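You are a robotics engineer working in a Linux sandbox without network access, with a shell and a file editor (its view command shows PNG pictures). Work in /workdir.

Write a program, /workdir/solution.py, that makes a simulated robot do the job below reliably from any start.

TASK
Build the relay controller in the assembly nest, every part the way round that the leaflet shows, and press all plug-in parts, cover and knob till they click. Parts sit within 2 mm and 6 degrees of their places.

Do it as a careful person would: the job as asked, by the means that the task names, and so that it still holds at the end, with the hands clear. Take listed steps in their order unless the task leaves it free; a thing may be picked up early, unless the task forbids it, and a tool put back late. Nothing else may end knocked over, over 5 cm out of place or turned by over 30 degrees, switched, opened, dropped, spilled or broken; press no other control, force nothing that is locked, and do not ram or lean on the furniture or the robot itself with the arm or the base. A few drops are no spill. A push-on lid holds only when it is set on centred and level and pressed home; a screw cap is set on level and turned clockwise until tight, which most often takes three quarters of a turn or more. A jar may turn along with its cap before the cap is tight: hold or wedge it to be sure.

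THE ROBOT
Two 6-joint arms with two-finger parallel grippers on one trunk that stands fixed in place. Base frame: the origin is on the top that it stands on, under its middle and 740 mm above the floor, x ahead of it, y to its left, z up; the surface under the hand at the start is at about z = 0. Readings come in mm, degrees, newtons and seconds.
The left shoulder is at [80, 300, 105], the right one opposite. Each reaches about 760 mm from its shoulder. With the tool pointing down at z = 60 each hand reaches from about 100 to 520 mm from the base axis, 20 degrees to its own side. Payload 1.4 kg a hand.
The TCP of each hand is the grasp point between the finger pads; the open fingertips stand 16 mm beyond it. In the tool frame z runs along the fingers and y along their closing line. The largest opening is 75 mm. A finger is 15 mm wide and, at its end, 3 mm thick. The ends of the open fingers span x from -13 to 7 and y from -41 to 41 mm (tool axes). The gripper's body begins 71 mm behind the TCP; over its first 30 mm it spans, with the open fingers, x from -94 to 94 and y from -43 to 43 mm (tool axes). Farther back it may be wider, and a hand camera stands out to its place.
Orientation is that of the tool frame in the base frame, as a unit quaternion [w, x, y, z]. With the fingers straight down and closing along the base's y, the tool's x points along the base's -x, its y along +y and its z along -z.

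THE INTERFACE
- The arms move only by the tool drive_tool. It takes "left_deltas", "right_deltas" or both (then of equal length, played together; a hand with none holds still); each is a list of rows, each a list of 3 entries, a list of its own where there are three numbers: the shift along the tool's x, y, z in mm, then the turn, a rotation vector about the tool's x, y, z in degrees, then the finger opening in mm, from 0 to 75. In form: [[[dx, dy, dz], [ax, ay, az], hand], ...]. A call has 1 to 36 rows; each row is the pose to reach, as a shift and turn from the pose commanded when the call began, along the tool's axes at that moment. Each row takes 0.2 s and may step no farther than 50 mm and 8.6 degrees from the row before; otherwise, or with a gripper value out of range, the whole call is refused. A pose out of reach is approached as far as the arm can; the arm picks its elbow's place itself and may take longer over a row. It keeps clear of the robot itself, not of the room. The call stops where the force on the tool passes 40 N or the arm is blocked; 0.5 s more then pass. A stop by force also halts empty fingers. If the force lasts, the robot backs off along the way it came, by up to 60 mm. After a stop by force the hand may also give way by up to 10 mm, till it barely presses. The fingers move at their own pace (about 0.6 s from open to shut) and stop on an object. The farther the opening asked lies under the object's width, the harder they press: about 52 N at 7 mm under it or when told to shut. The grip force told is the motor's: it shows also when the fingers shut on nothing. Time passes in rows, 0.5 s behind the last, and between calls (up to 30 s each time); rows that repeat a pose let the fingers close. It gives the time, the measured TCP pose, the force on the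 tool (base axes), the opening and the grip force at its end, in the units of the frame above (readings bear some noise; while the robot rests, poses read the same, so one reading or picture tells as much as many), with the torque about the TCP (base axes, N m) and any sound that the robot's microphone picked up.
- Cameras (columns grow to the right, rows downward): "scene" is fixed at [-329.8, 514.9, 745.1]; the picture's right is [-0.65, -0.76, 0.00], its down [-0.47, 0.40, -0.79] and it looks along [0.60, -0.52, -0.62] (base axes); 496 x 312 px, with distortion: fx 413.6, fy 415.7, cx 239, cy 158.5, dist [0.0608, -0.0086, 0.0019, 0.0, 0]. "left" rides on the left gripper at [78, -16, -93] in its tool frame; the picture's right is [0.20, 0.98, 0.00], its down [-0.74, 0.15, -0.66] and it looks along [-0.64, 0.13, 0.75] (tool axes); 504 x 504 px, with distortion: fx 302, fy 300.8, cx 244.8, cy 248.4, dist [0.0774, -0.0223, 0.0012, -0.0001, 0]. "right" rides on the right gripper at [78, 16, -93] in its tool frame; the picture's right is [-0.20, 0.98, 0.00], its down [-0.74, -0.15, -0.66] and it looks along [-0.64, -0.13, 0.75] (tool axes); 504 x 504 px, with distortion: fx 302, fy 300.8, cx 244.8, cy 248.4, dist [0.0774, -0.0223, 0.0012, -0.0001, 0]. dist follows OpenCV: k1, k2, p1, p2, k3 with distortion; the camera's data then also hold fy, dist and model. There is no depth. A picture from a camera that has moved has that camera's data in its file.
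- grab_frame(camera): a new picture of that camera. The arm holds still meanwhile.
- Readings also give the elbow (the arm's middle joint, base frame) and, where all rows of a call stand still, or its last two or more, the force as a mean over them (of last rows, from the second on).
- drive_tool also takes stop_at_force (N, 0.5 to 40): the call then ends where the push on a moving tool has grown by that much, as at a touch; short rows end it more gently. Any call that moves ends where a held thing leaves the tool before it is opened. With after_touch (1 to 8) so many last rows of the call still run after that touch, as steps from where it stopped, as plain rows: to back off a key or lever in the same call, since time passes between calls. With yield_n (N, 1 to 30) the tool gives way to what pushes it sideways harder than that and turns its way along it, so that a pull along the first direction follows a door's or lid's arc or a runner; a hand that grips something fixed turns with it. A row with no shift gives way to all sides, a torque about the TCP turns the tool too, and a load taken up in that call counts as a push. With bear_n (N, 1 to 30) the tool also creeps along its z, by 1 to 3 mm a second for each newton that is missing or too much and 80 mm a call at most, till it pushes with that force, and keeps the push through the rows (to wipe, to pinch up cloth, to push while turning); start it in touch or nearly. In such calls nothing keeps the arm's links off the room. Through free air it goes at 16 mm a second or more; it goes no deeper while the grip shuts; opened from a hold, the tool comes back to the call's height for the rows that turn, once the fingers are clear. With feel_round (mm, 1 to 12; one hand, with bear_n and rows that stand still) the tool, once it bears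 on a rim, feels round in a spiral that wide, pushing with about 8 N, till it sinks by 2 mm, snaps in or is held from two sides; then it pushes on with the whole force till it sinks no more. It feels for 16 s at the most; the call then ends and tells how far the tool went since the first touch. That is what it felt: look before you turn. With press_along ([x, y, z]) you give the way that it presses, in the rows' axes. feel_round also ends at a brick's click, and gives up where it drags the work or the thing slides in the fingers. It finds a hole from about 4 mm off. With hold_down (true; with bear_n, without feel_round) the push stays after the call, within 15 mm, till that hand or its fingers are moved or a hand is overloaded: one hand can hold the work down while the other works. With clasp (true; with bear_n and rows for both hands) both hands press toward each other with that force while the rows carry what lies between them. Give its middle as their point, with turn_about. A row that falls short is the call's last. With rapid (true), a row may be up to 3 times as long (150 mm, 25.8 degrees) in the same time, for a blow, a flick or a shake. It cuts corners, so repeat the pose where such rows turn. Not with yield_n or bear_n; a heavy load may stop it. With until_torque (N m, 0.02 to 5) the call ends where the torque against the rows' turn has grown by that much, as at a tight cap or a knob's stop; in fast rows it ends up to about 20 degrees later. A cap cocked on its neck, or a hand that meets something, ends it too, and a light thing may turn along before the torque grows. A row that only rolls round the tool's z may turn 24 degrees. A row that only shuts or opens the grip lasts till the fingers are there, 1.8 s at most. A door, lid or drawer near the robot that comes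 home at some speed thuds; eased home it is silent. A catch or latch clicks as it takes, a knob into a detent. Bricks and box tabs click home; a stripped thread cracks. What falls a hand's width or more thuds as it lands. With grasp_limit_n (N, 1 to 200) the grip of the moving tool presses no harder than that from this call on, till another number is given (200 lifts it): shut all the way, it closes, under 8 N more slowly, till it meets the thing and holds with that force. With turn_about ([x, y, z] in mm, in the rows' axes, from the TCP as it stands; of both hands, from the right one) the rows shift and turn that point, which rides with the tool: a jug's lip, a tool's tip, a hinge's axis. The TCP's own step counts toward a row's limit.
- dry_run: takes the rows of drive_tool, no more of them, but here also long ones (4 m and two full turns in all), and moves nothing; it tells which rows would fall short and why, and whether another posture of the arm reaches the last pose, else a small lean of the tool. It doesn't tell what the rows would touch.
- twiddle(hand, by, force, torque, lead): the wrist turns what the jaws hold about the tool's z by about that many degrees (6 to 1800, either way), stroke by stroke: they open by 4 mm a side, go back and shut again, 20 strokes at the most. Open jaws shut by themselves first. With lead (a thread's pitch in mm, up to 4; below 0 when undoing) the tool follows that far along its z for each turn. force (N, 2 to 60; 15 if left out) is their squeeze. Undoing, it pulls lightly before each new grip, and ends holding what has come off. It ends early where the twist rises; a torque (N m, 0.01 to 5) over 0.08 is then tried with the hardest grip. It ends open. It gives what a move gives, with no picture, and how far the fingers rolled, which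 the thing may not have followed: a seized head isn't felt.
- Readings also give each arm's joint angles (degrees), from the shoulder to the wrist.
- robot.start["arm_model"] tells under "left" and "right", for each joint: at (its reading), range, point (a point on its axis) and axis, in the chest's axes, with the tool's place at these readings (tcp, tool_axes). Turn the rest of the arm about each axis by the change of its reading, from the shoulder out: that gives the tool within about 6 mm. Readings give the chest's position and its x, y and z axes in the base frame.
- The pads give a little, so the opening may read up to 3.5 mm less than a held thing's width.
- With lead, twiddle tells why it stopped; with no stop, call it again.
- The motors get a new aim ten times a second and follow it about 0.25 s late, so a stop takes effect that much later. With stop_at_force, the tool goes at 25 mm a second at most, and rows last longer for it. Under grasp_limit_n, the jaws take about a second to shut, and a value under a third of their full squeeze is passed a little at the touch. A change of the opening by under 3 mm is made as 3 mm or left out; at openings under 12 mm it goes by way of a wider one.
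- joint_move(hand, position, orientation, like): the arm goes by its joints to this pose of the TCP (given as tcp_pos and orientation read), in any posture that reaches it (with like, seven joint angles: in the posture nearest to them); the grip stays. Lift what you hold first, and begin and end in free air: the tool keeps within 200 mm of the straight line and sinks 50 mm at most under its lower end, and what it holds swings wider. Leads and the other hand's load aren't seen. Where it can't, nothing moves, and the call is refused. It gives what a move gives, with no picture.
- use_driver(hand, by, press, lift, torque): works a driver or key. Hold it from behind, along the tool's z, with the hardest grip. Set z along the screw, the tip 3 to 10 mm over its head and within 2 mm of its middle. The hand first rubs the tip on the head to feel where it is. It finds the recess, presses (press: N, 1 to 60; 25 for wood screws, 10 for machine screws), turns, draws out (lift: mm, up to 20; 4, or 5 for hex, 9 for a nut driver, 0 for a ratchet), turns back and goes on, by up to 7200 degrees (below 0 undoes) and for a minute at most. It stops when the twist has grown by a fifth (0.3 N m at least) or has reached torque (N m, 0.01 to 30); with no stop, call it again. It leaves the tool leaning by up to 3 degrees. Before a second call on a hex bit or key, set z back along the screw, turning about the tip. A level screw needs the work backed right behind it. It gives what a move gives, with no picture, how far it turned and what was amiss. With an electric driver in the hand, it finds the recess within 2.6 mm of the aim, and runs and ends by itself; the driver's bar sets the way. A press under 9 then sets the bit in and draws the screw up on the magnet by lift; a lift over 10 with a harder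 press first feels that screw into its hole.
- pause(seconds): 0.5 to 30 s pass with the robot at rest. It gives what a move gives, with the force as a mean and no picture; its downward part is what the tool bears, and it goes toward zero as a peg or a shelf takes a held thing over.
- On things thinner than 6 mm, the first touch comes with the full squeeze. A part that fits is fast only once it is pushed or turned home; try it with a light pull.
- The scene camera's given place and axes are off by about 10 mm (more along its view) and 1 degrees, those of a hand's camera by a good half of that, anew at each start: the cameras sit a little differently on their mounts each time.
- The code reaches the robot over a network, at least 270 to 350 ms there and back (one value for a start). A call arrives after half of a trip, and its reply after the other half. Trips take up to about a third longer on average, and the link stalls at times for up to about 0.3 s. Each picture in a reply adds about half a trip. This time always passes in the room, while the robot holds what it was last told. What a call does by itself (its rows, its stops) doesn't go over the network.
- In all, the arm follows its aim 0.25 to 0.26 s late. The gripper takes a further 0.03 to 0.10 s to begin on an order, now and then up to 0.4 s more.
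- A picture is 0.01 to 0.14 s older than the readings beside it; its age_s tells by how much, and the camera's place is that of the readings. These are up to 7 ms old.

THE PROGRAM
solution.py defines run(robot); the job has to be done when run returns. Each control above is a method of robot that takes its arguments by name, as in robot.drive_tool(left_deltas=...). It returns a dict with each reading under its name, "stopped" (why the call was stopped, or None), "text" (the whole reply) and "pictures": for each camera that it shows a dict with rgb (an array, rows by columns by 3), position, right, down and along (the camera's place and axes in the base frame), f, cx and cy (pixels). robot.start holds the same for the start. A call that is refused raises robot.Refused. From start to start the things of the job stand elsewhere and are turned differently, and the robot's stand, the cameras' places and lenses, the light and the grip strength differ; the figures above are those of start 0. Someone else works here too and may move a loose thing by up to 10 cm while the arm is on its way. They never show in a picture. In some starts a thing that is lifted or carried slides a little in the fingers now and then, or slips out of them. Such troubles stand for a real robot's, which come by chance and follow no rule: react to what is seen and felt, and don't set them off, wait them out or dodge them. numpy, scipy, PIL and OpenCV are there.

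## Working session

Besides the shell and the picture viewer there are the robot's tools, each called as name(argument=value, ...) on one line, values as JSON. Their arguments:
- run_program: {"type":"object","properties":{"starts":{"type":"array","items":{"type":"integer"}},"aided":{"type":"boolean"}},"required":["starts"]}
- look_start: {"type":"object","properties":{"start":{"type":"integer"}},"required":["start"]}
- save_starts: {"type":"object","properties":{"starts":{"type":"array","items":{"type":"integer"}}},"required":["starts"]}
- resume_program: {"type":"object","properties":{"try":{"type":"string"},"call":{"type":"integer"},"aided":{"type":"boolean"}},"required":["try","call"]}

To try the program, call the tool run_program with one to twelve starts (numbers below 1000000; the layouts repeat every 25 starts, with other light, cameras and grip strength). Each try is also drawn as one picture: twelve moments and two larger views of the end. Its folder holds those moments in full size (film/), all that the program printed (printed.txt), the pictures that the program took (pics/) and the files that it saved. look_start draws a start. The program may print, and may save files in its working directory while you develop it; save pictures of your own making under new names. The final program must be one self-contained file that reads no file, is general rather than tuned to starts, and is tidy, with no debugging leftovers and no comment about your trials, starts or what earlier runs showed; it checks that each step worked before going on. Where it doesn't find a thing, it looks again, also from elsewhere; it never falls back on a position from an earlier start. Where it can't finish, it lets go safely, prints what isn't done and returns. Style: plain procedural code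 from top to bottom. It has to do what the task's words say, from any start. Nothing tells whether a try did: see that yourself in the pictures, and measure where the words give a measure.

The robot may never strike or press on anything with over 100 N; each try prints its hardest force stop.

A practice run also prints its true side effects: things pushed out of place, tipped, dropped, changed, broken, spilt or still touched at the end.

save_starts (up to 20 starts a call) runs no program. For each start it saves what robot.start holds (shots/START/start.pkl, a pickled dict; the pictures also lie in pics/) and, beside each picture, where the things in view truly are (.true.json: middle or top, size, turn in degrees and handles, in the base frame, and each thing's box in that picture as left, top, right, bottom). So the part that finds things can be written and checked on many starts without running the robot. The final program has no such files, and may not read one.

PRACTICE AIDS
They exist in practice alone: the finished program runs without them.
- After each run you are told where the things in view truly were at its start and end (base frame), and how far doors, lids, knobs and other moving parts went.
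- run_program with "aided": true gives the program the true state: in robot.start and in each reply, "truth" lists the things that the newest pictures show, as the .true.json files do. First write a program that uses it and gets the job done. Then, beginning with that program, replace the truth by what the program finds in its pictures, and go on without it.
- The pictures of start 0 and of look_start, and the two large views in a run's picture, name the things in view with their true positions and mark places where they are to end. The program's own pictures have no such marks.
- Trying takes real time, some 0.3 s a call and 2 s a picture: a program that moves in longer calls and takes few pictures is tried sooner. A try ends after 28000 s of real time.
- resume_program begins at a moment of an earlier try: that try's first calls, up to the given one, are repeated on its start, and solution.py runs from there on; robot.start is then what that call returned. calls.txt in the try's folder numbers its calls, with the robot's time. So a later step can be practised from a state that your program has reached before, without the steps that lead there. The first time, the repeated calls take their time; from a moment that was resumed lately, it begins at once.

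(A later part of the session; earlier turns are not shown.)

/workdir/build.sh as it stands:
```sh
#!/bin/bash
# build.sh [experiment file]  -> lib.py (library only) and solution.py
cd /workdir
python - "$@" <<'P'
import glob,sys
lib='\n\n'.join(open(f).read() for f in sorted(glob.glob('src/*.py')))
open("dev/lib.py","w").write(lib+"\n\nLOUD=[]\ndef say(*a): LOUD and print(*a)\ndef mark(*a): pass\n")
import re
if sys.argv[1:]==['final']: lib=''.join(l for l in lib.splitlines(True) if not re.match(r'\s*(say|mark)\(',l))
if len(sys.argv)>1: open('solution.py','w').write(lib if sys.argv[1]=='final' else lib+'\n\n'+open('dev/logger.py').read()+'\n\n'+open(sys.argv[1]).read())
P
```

```bash
cd /workdir && tail -22 runs/035_start806/dbg.txt | cut -c1-170; cat > dev/span.py <<'EOF'
import glob, os, sys
import numpy as np
from PIL import Image, ImageDraw
def span(d,t0,t1,size=250,most=28):
    calls=[l.split() for l in open(d+'/calls.txt') if l[0].isdigit()]
    grabs=[float(c[1]) for c in calls if c[3]=='grab_frame']
    fs=sorted(glob.glob(d+'/pics/*.png'),key=lambda f:int(os.path.basename(f).split('_')[0]))
    fs=fs[len(fs)-len(grabs):]
    sel=[(t,f) for t,f in zip(grabs,fs) if t0<t<t1]
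    sel=[sel[i] for i in sorted(set(np.linspace(0,len(sel)-1,most).round().astype(int)))]
    tiles=[]
    for t,f in sel:
        im=Image.open(f).convert('RGB').resize((size,size)); ImageDraw.Draw(im).text((3,3),f'{d[-3:]} {t:.0f} {os.path.basename(f)}',fill=(255,0,0)); tiles.append(np.array(im))
    return tiles
def save(tiles,n=7):
    while len(tiles)%n: tiles.append(np.zeros_like(tiles[0]))
    Image.fromarray(np.vstack([np.hstack(tiles[i:i+n]) for i in range(0,len(tiles),n)])).save('v/a.png')
if __name__=='__main__':
    a=sys.argv[1:]; save([t for i in range(0,len(a),4) for t in span('runs/'+a[i],float(a[i+1]),float(a[i+2]),most=int(a[i+3]))])
EOF
python dev/span.py 035_start806 117 165 7 033_start808 150 340 21
```

```text
  47    92    display 1 right q 0.78 lead 1098 [405.3  17.6  -0.1] [-0.   -0.02  1.  ]
  48    97    short by 9
  51    99    display 2 right q 0.78 lead 2022 [405.1  16.7  -0.5] [ 0.01 -0.02  1.  ]
  51    99    flat True 0.78 [405.2  16.8  -0.5] [ 0.   -0.01  1.  ]
  53   104    sight q 0.81 [292]
  53   104    hover [ 6.3  1.4 -5.5 -1.   0.1 -0.4]
  54   106    settled 0 [1.12 0.23 2.59]
  58   111    closed [-0.4  0.6 -1.3 -0.2  0.1 -0. ] 4.3 5.5
  59   113 ## hanging real 156 cpu 23
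  59   113 gap 4.3 lean 19.999999999999993
  61   115 TROUBLE the display has slid and hangs by a thinner part [-6.33  0.    0.34  0.    0.    0.  ]
  63   117 move display ('right', 0, array([386.95,  44.8 ,   0.  ])) False
  65   119    held q 0.82 [0.82] [-8.2  0.  -3.4 -0.1 -0.1  0.2] 2
  68   124 FREE
  71   127    display 1 right q 0.76 lead 1019 [387.8  44.7   0.7] [ 0.   -0.01  1.  ]
  73   134    display blank 0.15
  76   143    display blank 0.36
  79   156    display 1 left q 0.47 lead 10 [413.7 -12.4   3.6] [ 0.37 -0.02  0.93]
  81   161    display 2 left q 0.70 lead 1051 [404.8 -23.1   1.5] [-0.01  0.    1.  ]
  81   161    flat True 0.70 [404.9 -23.3   1.4] [-0.01  0.    1.  ]
  81   161 heard None found (np.float64(73.51024171408832), np.float64(2.004051632643828)) [-0.    0.    1.    0.15]
  83   169 ## end real 225 cpu 32
```

View /workdir/v/a.png

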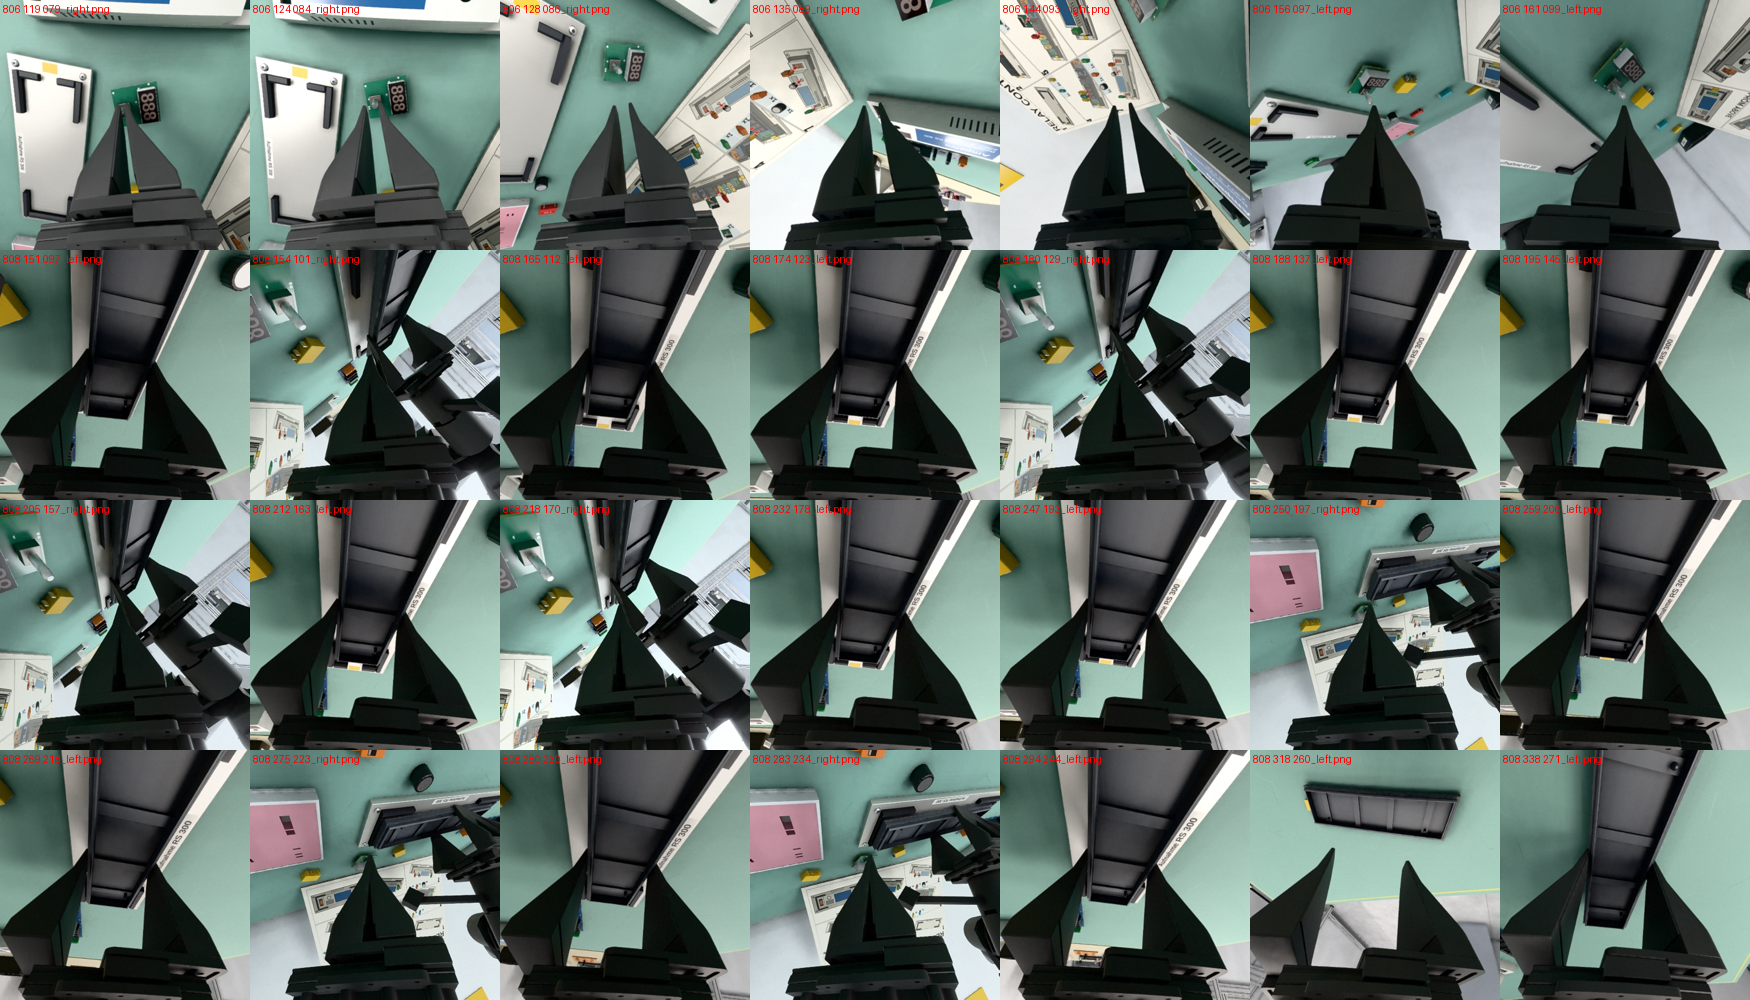

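```bash
cd /workdir && ./build.sh final && python dev/lint.py && diff solution_final_v1.py solution.py; cp solution.py solution_final_v2.py; rm -rf src_final2; cp -r src src_final2
```

```text
unused globals ['_', 'run']
2405 lines; longest 140 ; >140: 0
[]
1964a1965,1974
> def slid(thing, gap):
>     """The grip on a thing that has slid toward the fingertips till what is left between them is no wider than a gap."""
>     dots = moved(thing["grip"], SHAPES[thing["kind"]]["dots"][:, :3])
>     for distance in range(60):
>         between = dots[(dots[:, 2] + distance < 16) & (np.abs(dots[:, 0] + 3) < 10), 1]
>         if len(between) and np.ptp(between) < gap + 3.5:
>             return shift(0, -(between.min() + between.max()) / 2, distance) @ thing["grip"]
>     return thing["grip"]
> 
> 
1966,1968c1976,1981
<     """The thing that a hand holds. If it has slipped out, it is thought to lie below the hand."""
<     thing = NOW["held"][hand]
<     if NOW["gap"][hand] < 0.5 * thing["width"]:
---
>     """The thing that a hand holds.
> 
>     If it has slipped out, it is thought to lie below the hand. If the fingers have caught it by a thinner part, it is still held.
>     """
>     thing, gap = NOW["held"][hand], NOW["gap"][hand]
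>     if gap < 2:
1972a1986,1989
>     if gap < thing["width"] - 6:
>         grip = slid(thing, gap)
>         thing.update({"grip": grip, "first grip": grip, "width": gap})
>         raise Trouble(f"the {thing['name']} has slid and hangs by a thinner part")
```

run_program(starts=[824,825,826,827,828,829,830,831,832,833,834,835])

```text
start 824: the program ran to its end; ended at 1198 s after 637 calls; force stops 0; side effects: none; picture: runs/036_start824/film.png
truly, at the start (base frame, mm): dark grey housing base middle [436.0, 465.0, 7.0], turned 38.0 degrees; blue main board middle [571.0, 339.0, 13.0], turned -129.0 degrees; yellow plug-in relay middle [424.0, 201.0, 15.0], turned 26.0 degrees; teal plug-in relay middle [418.0, 72.0, 7.0], turned -45.0 degrees; yellow plug-in relay middle [83.0, 151.0, 7.0], turned -152.0 degrees; red fuse carrier middle [314.0, -96.0, 5.0], turned -108.0 degrees; green terminal plug middle [364.0, -219.0, 7.0], turned -50.0 degrees; orange terminal plug middle [456.0, 12.0, 7.0], turned -169.0 degrees; small display board middle [497.0, 108.0, 18.0], turned 25.0 degrees; pale grey housing cover middle [752.0, 252.0, 20.0], turned -141.0 degrees; black knob middle [258.0, -192.0, 8.0], turned 171.0 degrees; finished goods bin middle [258.0, -428.0, 30.0], turned -135.0 degrees; foam kit tray middle [184.0, -28.0, 7.0], turned -135.0 degrees; controller leaflet middle [575.0, -67.0, 133.0], turned -137.0 degrees
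truly, at the end (base frame, mm): dark grey housing base middle [382.0, 162.0, 15.0], turned -135.0 degrees; green terminal plug middle [440.0, 222.0, 38.0], turned -134.0 degrees; orange terminal plug middle [316.0, 97.0, 38.0], turned -134.0 degrees; pale grey housing cover middle [378.0, 159.0, 37.0], turned -135.0 degrees; black knob middle [336.0, 134.0, 64.0], turned 114.0 degrees; finished goods bin middle [258.0, -428.0, 30.0], turned -135.0 degrees; foam kit tray middle [184.0, -28.0, 7.0], turned -135.0 degrees
Attempt 1 at the base failed: the fingers missed the base
The relay controller is built.

start 825: the program ran to its end; ended at 1061 s after 543 calls; force stops 0; side effects: none; picture: runs/036_start825/film.png
truly, at the start (base frame, mm): dark grey housing base middle [164.0, 83.0, 7.0], turned 46.0 degrees; blue main board middle [350.0, 210.0, 13.0], turned -90.0 degrees; yellow plug-in relay middle [393.0, 7.0, 7.0], turned -144.0 degrees; teal plug-in relay middle [355.0, -190.0, 13.0], turned 0.0 degrees; yellow plug-in relay middle [411.0, -112.0, 7.0], turned 19.0 degrees; red fuse carrier middle [311.0, -173.0, 23.0], turned 170.0 degrees; green terminal plug middle [175.0, -241.0, 7.0], turned -100.0 degrees; orange terminal plug middle [461.0, -321.0, 7.0], turned 106.0 degrees; small display board middle [401.0, -479.0, 18.0], turned -52.0 degrees; pale grey housing cover middle [560.0, 268.0, 20.0], turned 42.0 degrees; black knob middle [128.0, -157.0, 8.0], turned 67.0 degrees; foam kit tray middle [300.0, -340.0, 7.0], turned -90.0 degrees; controller leaflet middle [616.0, -87.0, 133.0], turned -89.0 degrees; finished goods bin middle [635.0, -570.0, 30.0], turned -90.0 degrees
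truly, at the end (base frame, mm): dark grey housing base middle [305.0, -65.0, 15.0], turned -90.0 degrees; blue main board middle [305.0, -70.0, 27.0], turned -90.0 degrees; green terminal plug middle [305.0, 18.0, 38.0], turned -90.0 degrees; orange terminal plug middle [305.0, -158.0, 38.0], turned -90.0 degrees; pale grey housing cover middle [305.0, -70.0, 37.0], turned -90.0 degrees; black knob middle [293.0, -118.0, 64.0], turned -147.0 degrees; foam kit tray middle [300.0, -340.0, 7.0], turned -90.0 degrees
The relay controller is built.

start 826: the program ran to its end; ended at 932 s after 502 calls; force stops 0; side effects: none; picture: runs/036_start826/film.png
truly, at the start (base frame, mm): dark grey housing base middle [185.0, 88.0, 7.0], turned 103.0 degrees; blue main board middle [415.0, 311.0, 13.0], turned -67.0 degrees; yellow plug-in relay middle [436.0, 4.0, 7.0], turned 46.0 degrees; teal plug-in relay middle [407.0, -114.0, 7.0], turned 126.0 degrees; yellow plug-in relay middle [173.0, -144.0, 7.0], turned 173.0 degrees; red fuse carrier middle [317.0, -268.0, 5.0], turned -72.0 degrees; green terminal plug middle [242.0, -269.0, 7.0], turned 77.0 degrees; orange terminal plug middle [491.0, -123.0, 7.0], turned 33.0 degrees; small display board middle [469.0, -204.0, 18.0], turned -98.0 degrees; pale grey housing cover middle [207.0, 366.0, 20.0], turned -95.0 degrees; black knob middle [400.0, 55.0, 8.0], turned -98.0 degrees; foam kit tray middle [300.0, -140.0, 7.0], turned -90.0 degrees; controller leaflet middle [618.0, 150.0, 133.0], turned -89.0 degrees; finished goods bin middle [635.0, -370.0, 30.0], turned -90.0 degrees
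truly, at the end (base frame, mm): dark grey housing base middle [305.0, 134.0, 15.0], turned -90.0 degrees; blue main board middle [305.0, 130.0, 27.0], turned -90.0 degrees; green terminal plug middle [305.0, 218.0, 38.0], turned -90.0 degrees; orange terminal plug middle [305.0, 42.0, 38.0], turned -90.0 degrees; pale grey housing cover middle [305.0, 130.0, 37.0], turned -90.0 degrees; black knob middle [293.0, 82.0, 64.0], turned -25.0 degrees; foam kit tray middle [300.0, -140.0, 7.0], turned -90.0 degrees
The relay controller is built.

start 827: the program ran to its end; ended at 1103 s after 575 calls; force stops 0; side effects: none; picture: runs/036_start827/film.png
truly, at the start (base frame, mm): dark grey housing base middle [335.0, 432.0, 7.0], turned -48.0 degrees; blue main board middle [533.0, 203.0, 13.0], turned -131.0 degrees; yellow plug-in relay middle [289.0, -78.0, 7.0], turned 79.0 degrees; teal plug-in relay middle [382.0, 147.0, 15.0], turned 154.0 degrees; yellow plug-in relay middle [327.0, 182.0, 13.0], turned 135.0 degrees; red fuse carrier middle [94.0, -117.0, 5.0], turned 123.0 degrees; green terminal plug middle [355.0, -36.0, 7.0], turned 73.0 degrees; orange terminal plug middle [229.0, -256.0, 7.0], turned -93.0 degrees; small display board middle [344.0, -206.0, 18.0], turned -69.0 degrees; pale grey housing cover middle [775.0, 286.0, 20.0], turned 28.0 degrees; black knob middle [300.0, -170.0, 8.0], turned -177.0 degrees; finished goods bin middle [258.0, -428.0, 30.0], turned -135.0 degrees; foam kit tray middle [184.0, -28.0, 7.0], turned -135.0 degrees; controller leaflet middle [589.0, -45.0, 133.0], turned -135.0 degrees
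truly, at the end (base frame, mm): dark grey housing base middle [382.0, 162.0, 15.0], turned -135.0 degrees; blue main board middle [379.0, 159.0, 27.0], turned -135.0 degrees; green terminal plug middle [441.0, 222.0, 38.0], turned -135.0 degrees; orange terminal plug middle [317.0, 97.0, 38.0], turned -135.0 degrees; pale grey housing cover middle [379.0, 159.0, 37.0], turned -135.0 degrees; black knob middle [336.0, 134.0, 64.0], turned 143.0 degrees; finished goods bin middle [258.0, -428.0, 30.0], turned -135.0 degrees; foam kit tray middle [184.0, -28.0, 7.0], turned -135.0 degrees
The relay controller is built.

start 828: the program ran to its end; ended at 1623 s after 849 calls; force stops 0; side effects: none; picture: runs/036_start828/film.png
truly, at the start (base frame, mm): dark grey housing base middle [332.0, 391.0, 7.0], turned 33.0 degrees; blue main board middle [620.0, 334.0, 13.0], turned -134.0 degrees; yellow plug-in relay middle [432.0, 141.0, 13.0], turned -45.0 degrees; teal plug-in relay middle [112.0, 195.0, 7.0], turned -114.0 degrees; red fuse carrier middle [384.0, 193.0, 13.0], turned 10.0 degrees; green terminal plug middle [481.0, 171.0, 7.0], turned 68.0 degrees; orange terminal plug middle [179.0, 222.0, 7.0], turned 126.0 degrees; small display board middle [238.0, -136.0, 18.0], turned 35.0 degrees; pale grey housing cover middle [772.0, 282.0, 20.0], turned -105.0 degrees; black knob middle [231.0, -240.0, 8.0], turned -138.0 degrees; finished goods bin middle [258.0, -428.0, 30.0], turned -135.0 degrees; foam kit tray middle [184.0, -28.0, 7.0], turned -135.0 degrees; controller leaflet middle [556.0, -34.0, 133.0], turned -134.0 degrees
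truly, at the end (base frame, mm): dark grey housing base middle [381.0, 163.0, 15.0], turned -135.0 degrees; green terminal plug middle [440.0, 222.0, 38.0], turned -135.0 degrees; orange terminal plug middle [316.0, 97.0, 38.0], turned -134.0 degrees; pale grey housing cover middle [378.0, 160.0, 37.0], turned -135.0 degrees; black knob middle [336.0, 134.0, 64.0], turned -180.0 degrees; finished goods bin middle [258.0, -428.0, 30.0], turned -135.0 degrees; foam kit tray middle [184.0, -28.0, 7.0], turned -135.0 degrees
Attempt 1 at the teal relay failed: the teal relay doesn't go in
Attempt 1 at the orange plug failed: the left arm was stopped on its way: stopped in row 11 (left hand): the held thing left the tool; the commanded pose is now the measured one
Attempt 2 at the orange plug failed: the orange plug slipped out of the fingers
The relay controller is built.

start 829: the program ran to its end; ended at 1101 s after 539 calls; force stops 0; side effects: none; picture: runs/036_start829/film.png
truly, at the start (base frame, mm): dark grey housing base middle [262.0, 307.0, 7.0], turned -151.0 degrees; blue main board middle [650.0, 398.0, 13.0], turned 31.0 degrees; yellow plug-in relay middle [478.0, 70.0, 7.0], turned -149.0 degrees; teal plug-in relay middle [154.0, 111.0, 7.0], turned 127.0 degrees; yellow plug-in relay middle [346.0, -22.0, 7.0], turned 66.0 degrees; red fuse carrier middle [141.0, -205.0, 5.0], turned 51.0 degrees; green terminal plug middle [258.0, 72.0, 7.0], turned -46.0 degrees; orange terminal plug middle [212.0, 138.0, 7.0], turned 153.0 degrees; small display board middle [255.0, -130.0, 18.0], turned 49.0 degrees; pale grey housing cover middle [614.0, 201.0, 20.0], turned -137.0 degrees; black knob middle [396.0, 67.0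, 8.0], turned 161.0 degrees; finished goods bin middle [258.0, -428.0, 30.0], turned -135.0 degrees; foam kit tray middle [184.0, -28.0, 7.0], turned -135.0 degrees; controller leaflet middle [582.0, -45.0, 133.0], turned -135.0 degrees
truly, at the end (base frame, mm): dark grey housing base middle [382.0, 162.0, 15.0], turned -135.0 degrees; green terminal plug middle [441.0, 221.0, 38.0], turned -135.0 degrees; orange terminal plug middle [316.0, 97.0, 38.0], turned -135.0 degrees; pale grey housing cover middle [378.0, 159.0, 37.0], turned -135.0 degrees; black knob middle [336.0, 134.0, 64.0], turned -101.0 degrees; finished goods bin middle [258.0, -428.0, 30.0], turned -135.0 degrees; foam kit tray middle [184.0, -28.0, 7.0], turned -135.0 degrees
The relay controller is built.

start 830: the program ran to its end; ended at 997 s after 506 calls; force stops 0; side effects: none; picture: runs/036_start830/film.png
truly, at the start (base frame, mm): dark grey housing base middle [176.0, 234.0, 7.0], turned -97.0 degrees; blue main board middle [312.0, 523.0, 13.0], turned 93.0 degrees; yellow plug-in relay middle [416.0, -163.0, 7.0], turned -137.0 degrees; teal plug-in relay middle [248.0, 115.0, 11.0], turned 180.0 degrees; yellow plug-in relay middle [539.0, -121.0, 7.0], turned -6.0 degrees; red fuse carrier middle [306.0, 277.0, 13.0], turned 27.0 degrees; green terminal plug middle [397.0, 278.0, 7.0], turned 92.0 degrees; small display board middle [171.0, 54.0, 18.0], turned 82.0 degrees; pale grey housing cover middle [518.0, 521.0, 20.0], turned -25.0 degrees; black knob middle [118.0, 51.0, 8.0], turned 75.0 degrees; controller leaflet middle [614.0, 168.0, 133.0], turned -92.0 degrees; finished goods bin middle [635.0, -270.0, 30.0], turned -90.0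 degrees; foam kit tray middle [300.0, -40.0, 7.0], turned -90.0 degrees
truly, at the end (base frame, mm): dark grey housing base middle [305.0, 235.0, 15.0], turned -90.0 degrees; green terminal plug middle [305.0, 318.0, 38.0], turned -90.0 degrees; orange terminal plug middle [306.0, 142.0, 38.0], turned -89.0 degrees; pale grey housing cover middle [305.0, 230.0, 37.0], turned -90.0 degrees; black knob middle [294.0, 182.0, 64.0], turned -12.0 degrees; foam kit tray middle [300.0, -40.0, 7.0], turned -90.0 degrees
The relay controller is built.

start 831: the program ran to its end; ended at 1185 s after 582 calls; force stops 0; side effects: none; picture: runs/036_start831/film.png
truly, at the start (base frame, mm): dark grey housing base middle [169.0, 72.0, 7.0], turned 62.0 degrees; blue main board middle [399.0, 302.0, 13.0], turned -175.0 degrees; yellow plug-in relay middle [541.0, -394.0, 7.0], turned 125.0 degrees; teal plug-in relay middle [479.0, -275.0, 7.0], turned -79.0 degrees; yellow plug-in relay middle [441.0, -105.0, 7.0], turned 23.0 degrees; red fuse carrier middle [396.0, -291.0, 5.0], turned 93.0 degrees; green terminal plug middle [117.0, -143.0, 7.0], turned 73.0 degrees; small display board middle [412.0, -449.0, 18.0], turned 40.0 degrees; pale grey housing cover middle [386.0, 130.0, 20.0], turned 6.0 degrees; black knob middle [364.0, -197.0, 8.0], turned 63.0 degrees; foam kit tray middle [300.0, -340.0, 7.0], turned -90.0 degrees; controller leaflet middle [622.0, -68.0, 133.0], turned -90.0 degrees; finished goods bin middle [635.0, -570.0, 30.0], turned -90.0 degrees
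truly, at the end (base frame, mm): dark grey housing base middle [305.0, -65.0, 15.0], turned -90.0 degrees; blue main board middle [306.0, -70.0, 27.0], turned -90.0 degrees; green terminal plug middle [306.0, 18.0, 38.0], turned -90.0 degrees; orange terminal plug middle [306.0, -158.0, 38.0], turned -90.0 degrees; pale grey housing cover middle [305.0, -70.0, 37.0], turned -90.0 degrees; black knob middle [294.0, -118.0, 64.0], turned -115.0 degrees; foam kit tray middle [300.0, -340.0, 7.0], turned -90.0 degrees
Attempt 1 at the orange plug failed: the fingers missed the orange plug
The relay controller is built.

start 832: the program ran to its end; ended at 1181 s after 597 calls; force stops 0; side effects: none; picture: runs/036_start832/film.png
truly, at the start (base frame, mm): dark grey housing base middle [445.0, 426.0, 7.0], turned -121.0 degrees; blue main board middle [584.0, 308.0, 13.0], turned -132.0 degrees; yellow plug-in relay middle [340.0, 7.0, 7.0], turned -104.0 degrees; teal plug-in relay middle [186.0, -179.0, 7.0], turned -98.0 degrees; yellow plug-in relay middle [500.0, 150.0, 7.0], turned -17.0 degrees; red fuse carrier middle [429.0, 91.0, 5.0], turned 162.0 degrees; green terminal plug middle [310.0, 274.0, 7.0], turned 148.0 degrees; orange terminal plug middle [290.0, -107.0, 7.0], turned 141.0 degrees; small display board middle [236.0, 195.0, 18.0], turned -55.0 degrees; pale grey housing cover middle [768.0, 303.0, 20.0], turned 7.0 degrees; black knob middle [249.0, -171.0, 8.0], turned -50.0 degrees; finished goods bin middle [258.0, -428.0, 30.0], turned -135.0 degrees; foam kit tray middle [184.0, -28.0, 7.0], turned -135.0 degrees; controller leaflet middle [567.0, -41.0, 133.0], turned -136.0 degrees
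truly, at the end (base frame, mm): dark grey housing base middle [381.0, 163.0, 15.0], turned -135.0 degrees; blue main board middle [378.0, 159.0, 27.0], turned -135.0 degrees; green terminal plug middle [440.0, 222.0, 38.0], turned -134.0 degrees; orange terminal plug middle [316.0, 97.0, 38.0], turned -135.0 degrees; pale grey housing cover middle [378.0, 159.0, 37.0], turned -135.0 degrees; black knob middle [335.0, 134.0, 64.0], turned 108.0 degrees; finished goods bin middle [258.0, -428.0, 30.0], turned -135.0 degrees; foam kit tray middle [184.0, -28.0, 7.0], turned -135.0 degrees
Attempt 1 at the base failed: the left arm was stopped on its way: stopped in row 9 (left hand): the held thing left the tool; the commanded pose is now the measured one
Attempt 2 at the base failed: the base slipped out of the fingers
The relay controller is built.

start 833: the program ran to its end; ended at 1237 s after 605 calls; force stops 0; side effects: none; picture: runs/036_start833/film.png
truly, at the start (base frame, mm): dark grey housing base middle [485.0, 452.0, 7.0], turned -81.0 degrees; blue main board middle [590.0, 286.0, 13.0], turned -134.0 degrees; yellow plug-in relay middle [391.0, 162.0, 15.0], turned 168.0 degrees; teal plug-in relay middle [349.0, 206.0, 12.0], turned 135.0 degrees; yellow plug-in relay middle [438.0, 74.0, 7.0], turned -103.0 degrees; red fuse carrier middle [52.0, -92.0, 5.0], turned 126.0 degrees; green terminal plug middle [234.0, -153.0, 7.0], turned -73.0 degrees; orange terminal plug middle [201.0, 132.0, 7.0], turned -135.0 degrees; small display board middle [379.0, 14.0, 18.0], turned -153.0 degrees; pale grey housing cover middle [799.0, 255.0, 20.0], turned 148.0 degrees; black knob middle [272.0, 157.0, 8.0], turned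 45.0 degrees; finished goods bin middle [258.0, -428.0, 30.0], turned -135.0 degrees; foam kit tray middle [184.0, -28.0, 7.0], turned -135.0 degrees; controller leaflet middle [563.0, -60.0, 133.0], turned -136.0 degrees
truly, at the end (base frame, mm): dark grey housing base middle [381.0, 162.0, 15.0], turned -135.0 degrees; blue main board middle [378.0, 159.0, 27.0], turned -135.0 degrees; green terminal plug middle [440.0, 221.0, 38.0], turned -134.0 degrees; orange terminal plug middle [316.0, 96.0, 38.0], turned -134.0 degrees; pale grey housing cover middle [378.0, 159.0, 37.0], turned -135.0 degrees; black knob middle [335.0, 133.0, 64.0], turned -180.0 degrees; finished goods bin middle [258.0, -428.0, 30.0], turned -135.0 degrees; foam kit tray middle [184.0, -28.0, 7.0], turned -135.0 degrees
The relay controller is built.

start 834: the program ran to its end; ended at 2086 s after 929 calls; force stops 0; side effects: none; picture: runs/036_start834/film.png
truly, at the start (base frame, mm): dark grey housing base middle [233.0, 141.0, 7.0], turned -125.0 degrees; blue main board middle [242.0, -224.0, 13.0], turned -171.0 degrees; yellow plug-in relay middle [421.0, -190.0, 15.0], turned -59.0 degrees; teal plug-in relay middle [761.0, -308.0, 7.0], turned 55.0 degrees; yellow plug-in relay middle [473.0, -471.0, 7.0], turned 21.0 degrees; red fuse carrier middle [448.0, -345.0, 5.0], turned -44.0 degrees; green terminal plug middle [359.0, -320.0, 7.0], turned -81.0 degrees; orange terminal plug middle [534.0, -196.0, 7.0], turned 34.0 degrees; small display board middle [781.0, -450.0, 18.0], turned -87.0 degrees; pale grey housing cover middle [335.0, -16.0, 20.0], turned -180.0 degrees; black knob middle [744.0, -120.0, 8.0], turned -59.0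 degrees; foam kit tray middle [594.0, -382.0, 7.0], turned -45.0 degrees; controller leaflet middle [574.0, 59.0, 133.0], turned -42.0 degrees; rework bin middle [60.0, 626.0, 30.0], turned -45.0 degrees
truly, at the end (base frame, mm): dark grey housing base middle [403.0, -184.0, 15.0], turned -45.0 degrees; blue main board middle [406.0, -188.0, 27.0], turned -45.0 degrees; green terminal plug middle [344.0, -126.0, 38.0], turned -45.0 degrees; orange terminal plug middle [469.0, -250.0, 38.0], turned -45.0 degrees; pale grey housing cover middle [406.0, -188.0, 37.0], turned -45.0 degrees; black knob middle [432.0, -230.0, 64.0], turned 83.0 degrees; rework bin middle [60.0, 626.0, 30.0], turned -45.0 degrees; foam kit tray middle [594.0, -382.0, 7.0], turned -45.0 degrees
Attempt 1 at the knob failed: the knob can't be moved
Attempt 2 at the knob failed: the knob can't be found
Attempt 1 at the green plug failed: the fingers missed the green plug
The relay controller is built.

start 835: the program ran to its end; ended at 1227 s after 663 calls; force stops 0; side effects: none; picture: runs/036_start835/film.png
truly, at the start (base frame, mm): dark grey housing base middle [317.0, 247.0, 7.0], turned 64.0 degrees; blue main board middle [454.0, 461.0, 13.0], turned -15.0 degrees; yellow plug-in relay middle [410.0, 188.0, 15.0], turned 158.0 degrees; teal plug-in relay middle [394.0, 99.0, 12.0], turned -46.0 degrees; red fuse carrier middle [199.0, 130.0, 5.0], turned 58.0 degrees; green terminal plug middle [482.0, 124.0, 7.0], turned 105.0 degrees; orange terminal plug middle [242.0, -248.0, 7.0], turned 72.0 degrees; small display board middle [381.0, -48.0, 18.0], turned 34.0 degrees; pale grey housing cover middle [622.0, 215.0, 20.0], turned -124.0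 degrees; black knob middle [311.0, -157.0, 8.0], turned 44.0 degrees; finished goods bin middle [258.0, -428.0, 30.0], turned -135.0 degrees; foam kit tray middle [184.0, -28.0, 7.0], turned -135.0 degrees; controller leaflet middle [612.0, -36.0, 133.0], turned -134.0 degrees
truly, at the end (base frame, mm): dark grey housing base middle [381.0, 162.0, 15.0], turned -135.0 degrees; green terminal plug middle [440.0, 221.0, 38.0], turned -135.0 degrees; orange terminal plug middle [316.0, 97.0, 38.0], turned -135.0 degrees; pale grey housing cover middle [378.0, 159.0, 37.0], turned -135.0 degrees; black knob middle [335.0, 133.0, 64.0], turned 23.0 degrees; finished goods bin middle [258.0, -428.0, 30.0], turned -135.0 degrees; foam kit tray middle [184.0, -28.0, 7.0], turned -135.0 degrees
The relay controller is built.
```

```bash
cd /workdir && python dev/boardviews.py 036 $(seq 824 835) && cp v/a.png v/b.png && ls runs/036_start834/film && python dev/span.py 036_start834 1250 1800 35
```

```text
00_0s.png
01_74s.png
02_118s.png
03_197s.png
04_324s.png
05_512s.png
06_708s.png
07_968s.png
08_1203s.png
09_1493s.png
10_1751s.png
11_2086s.png
```

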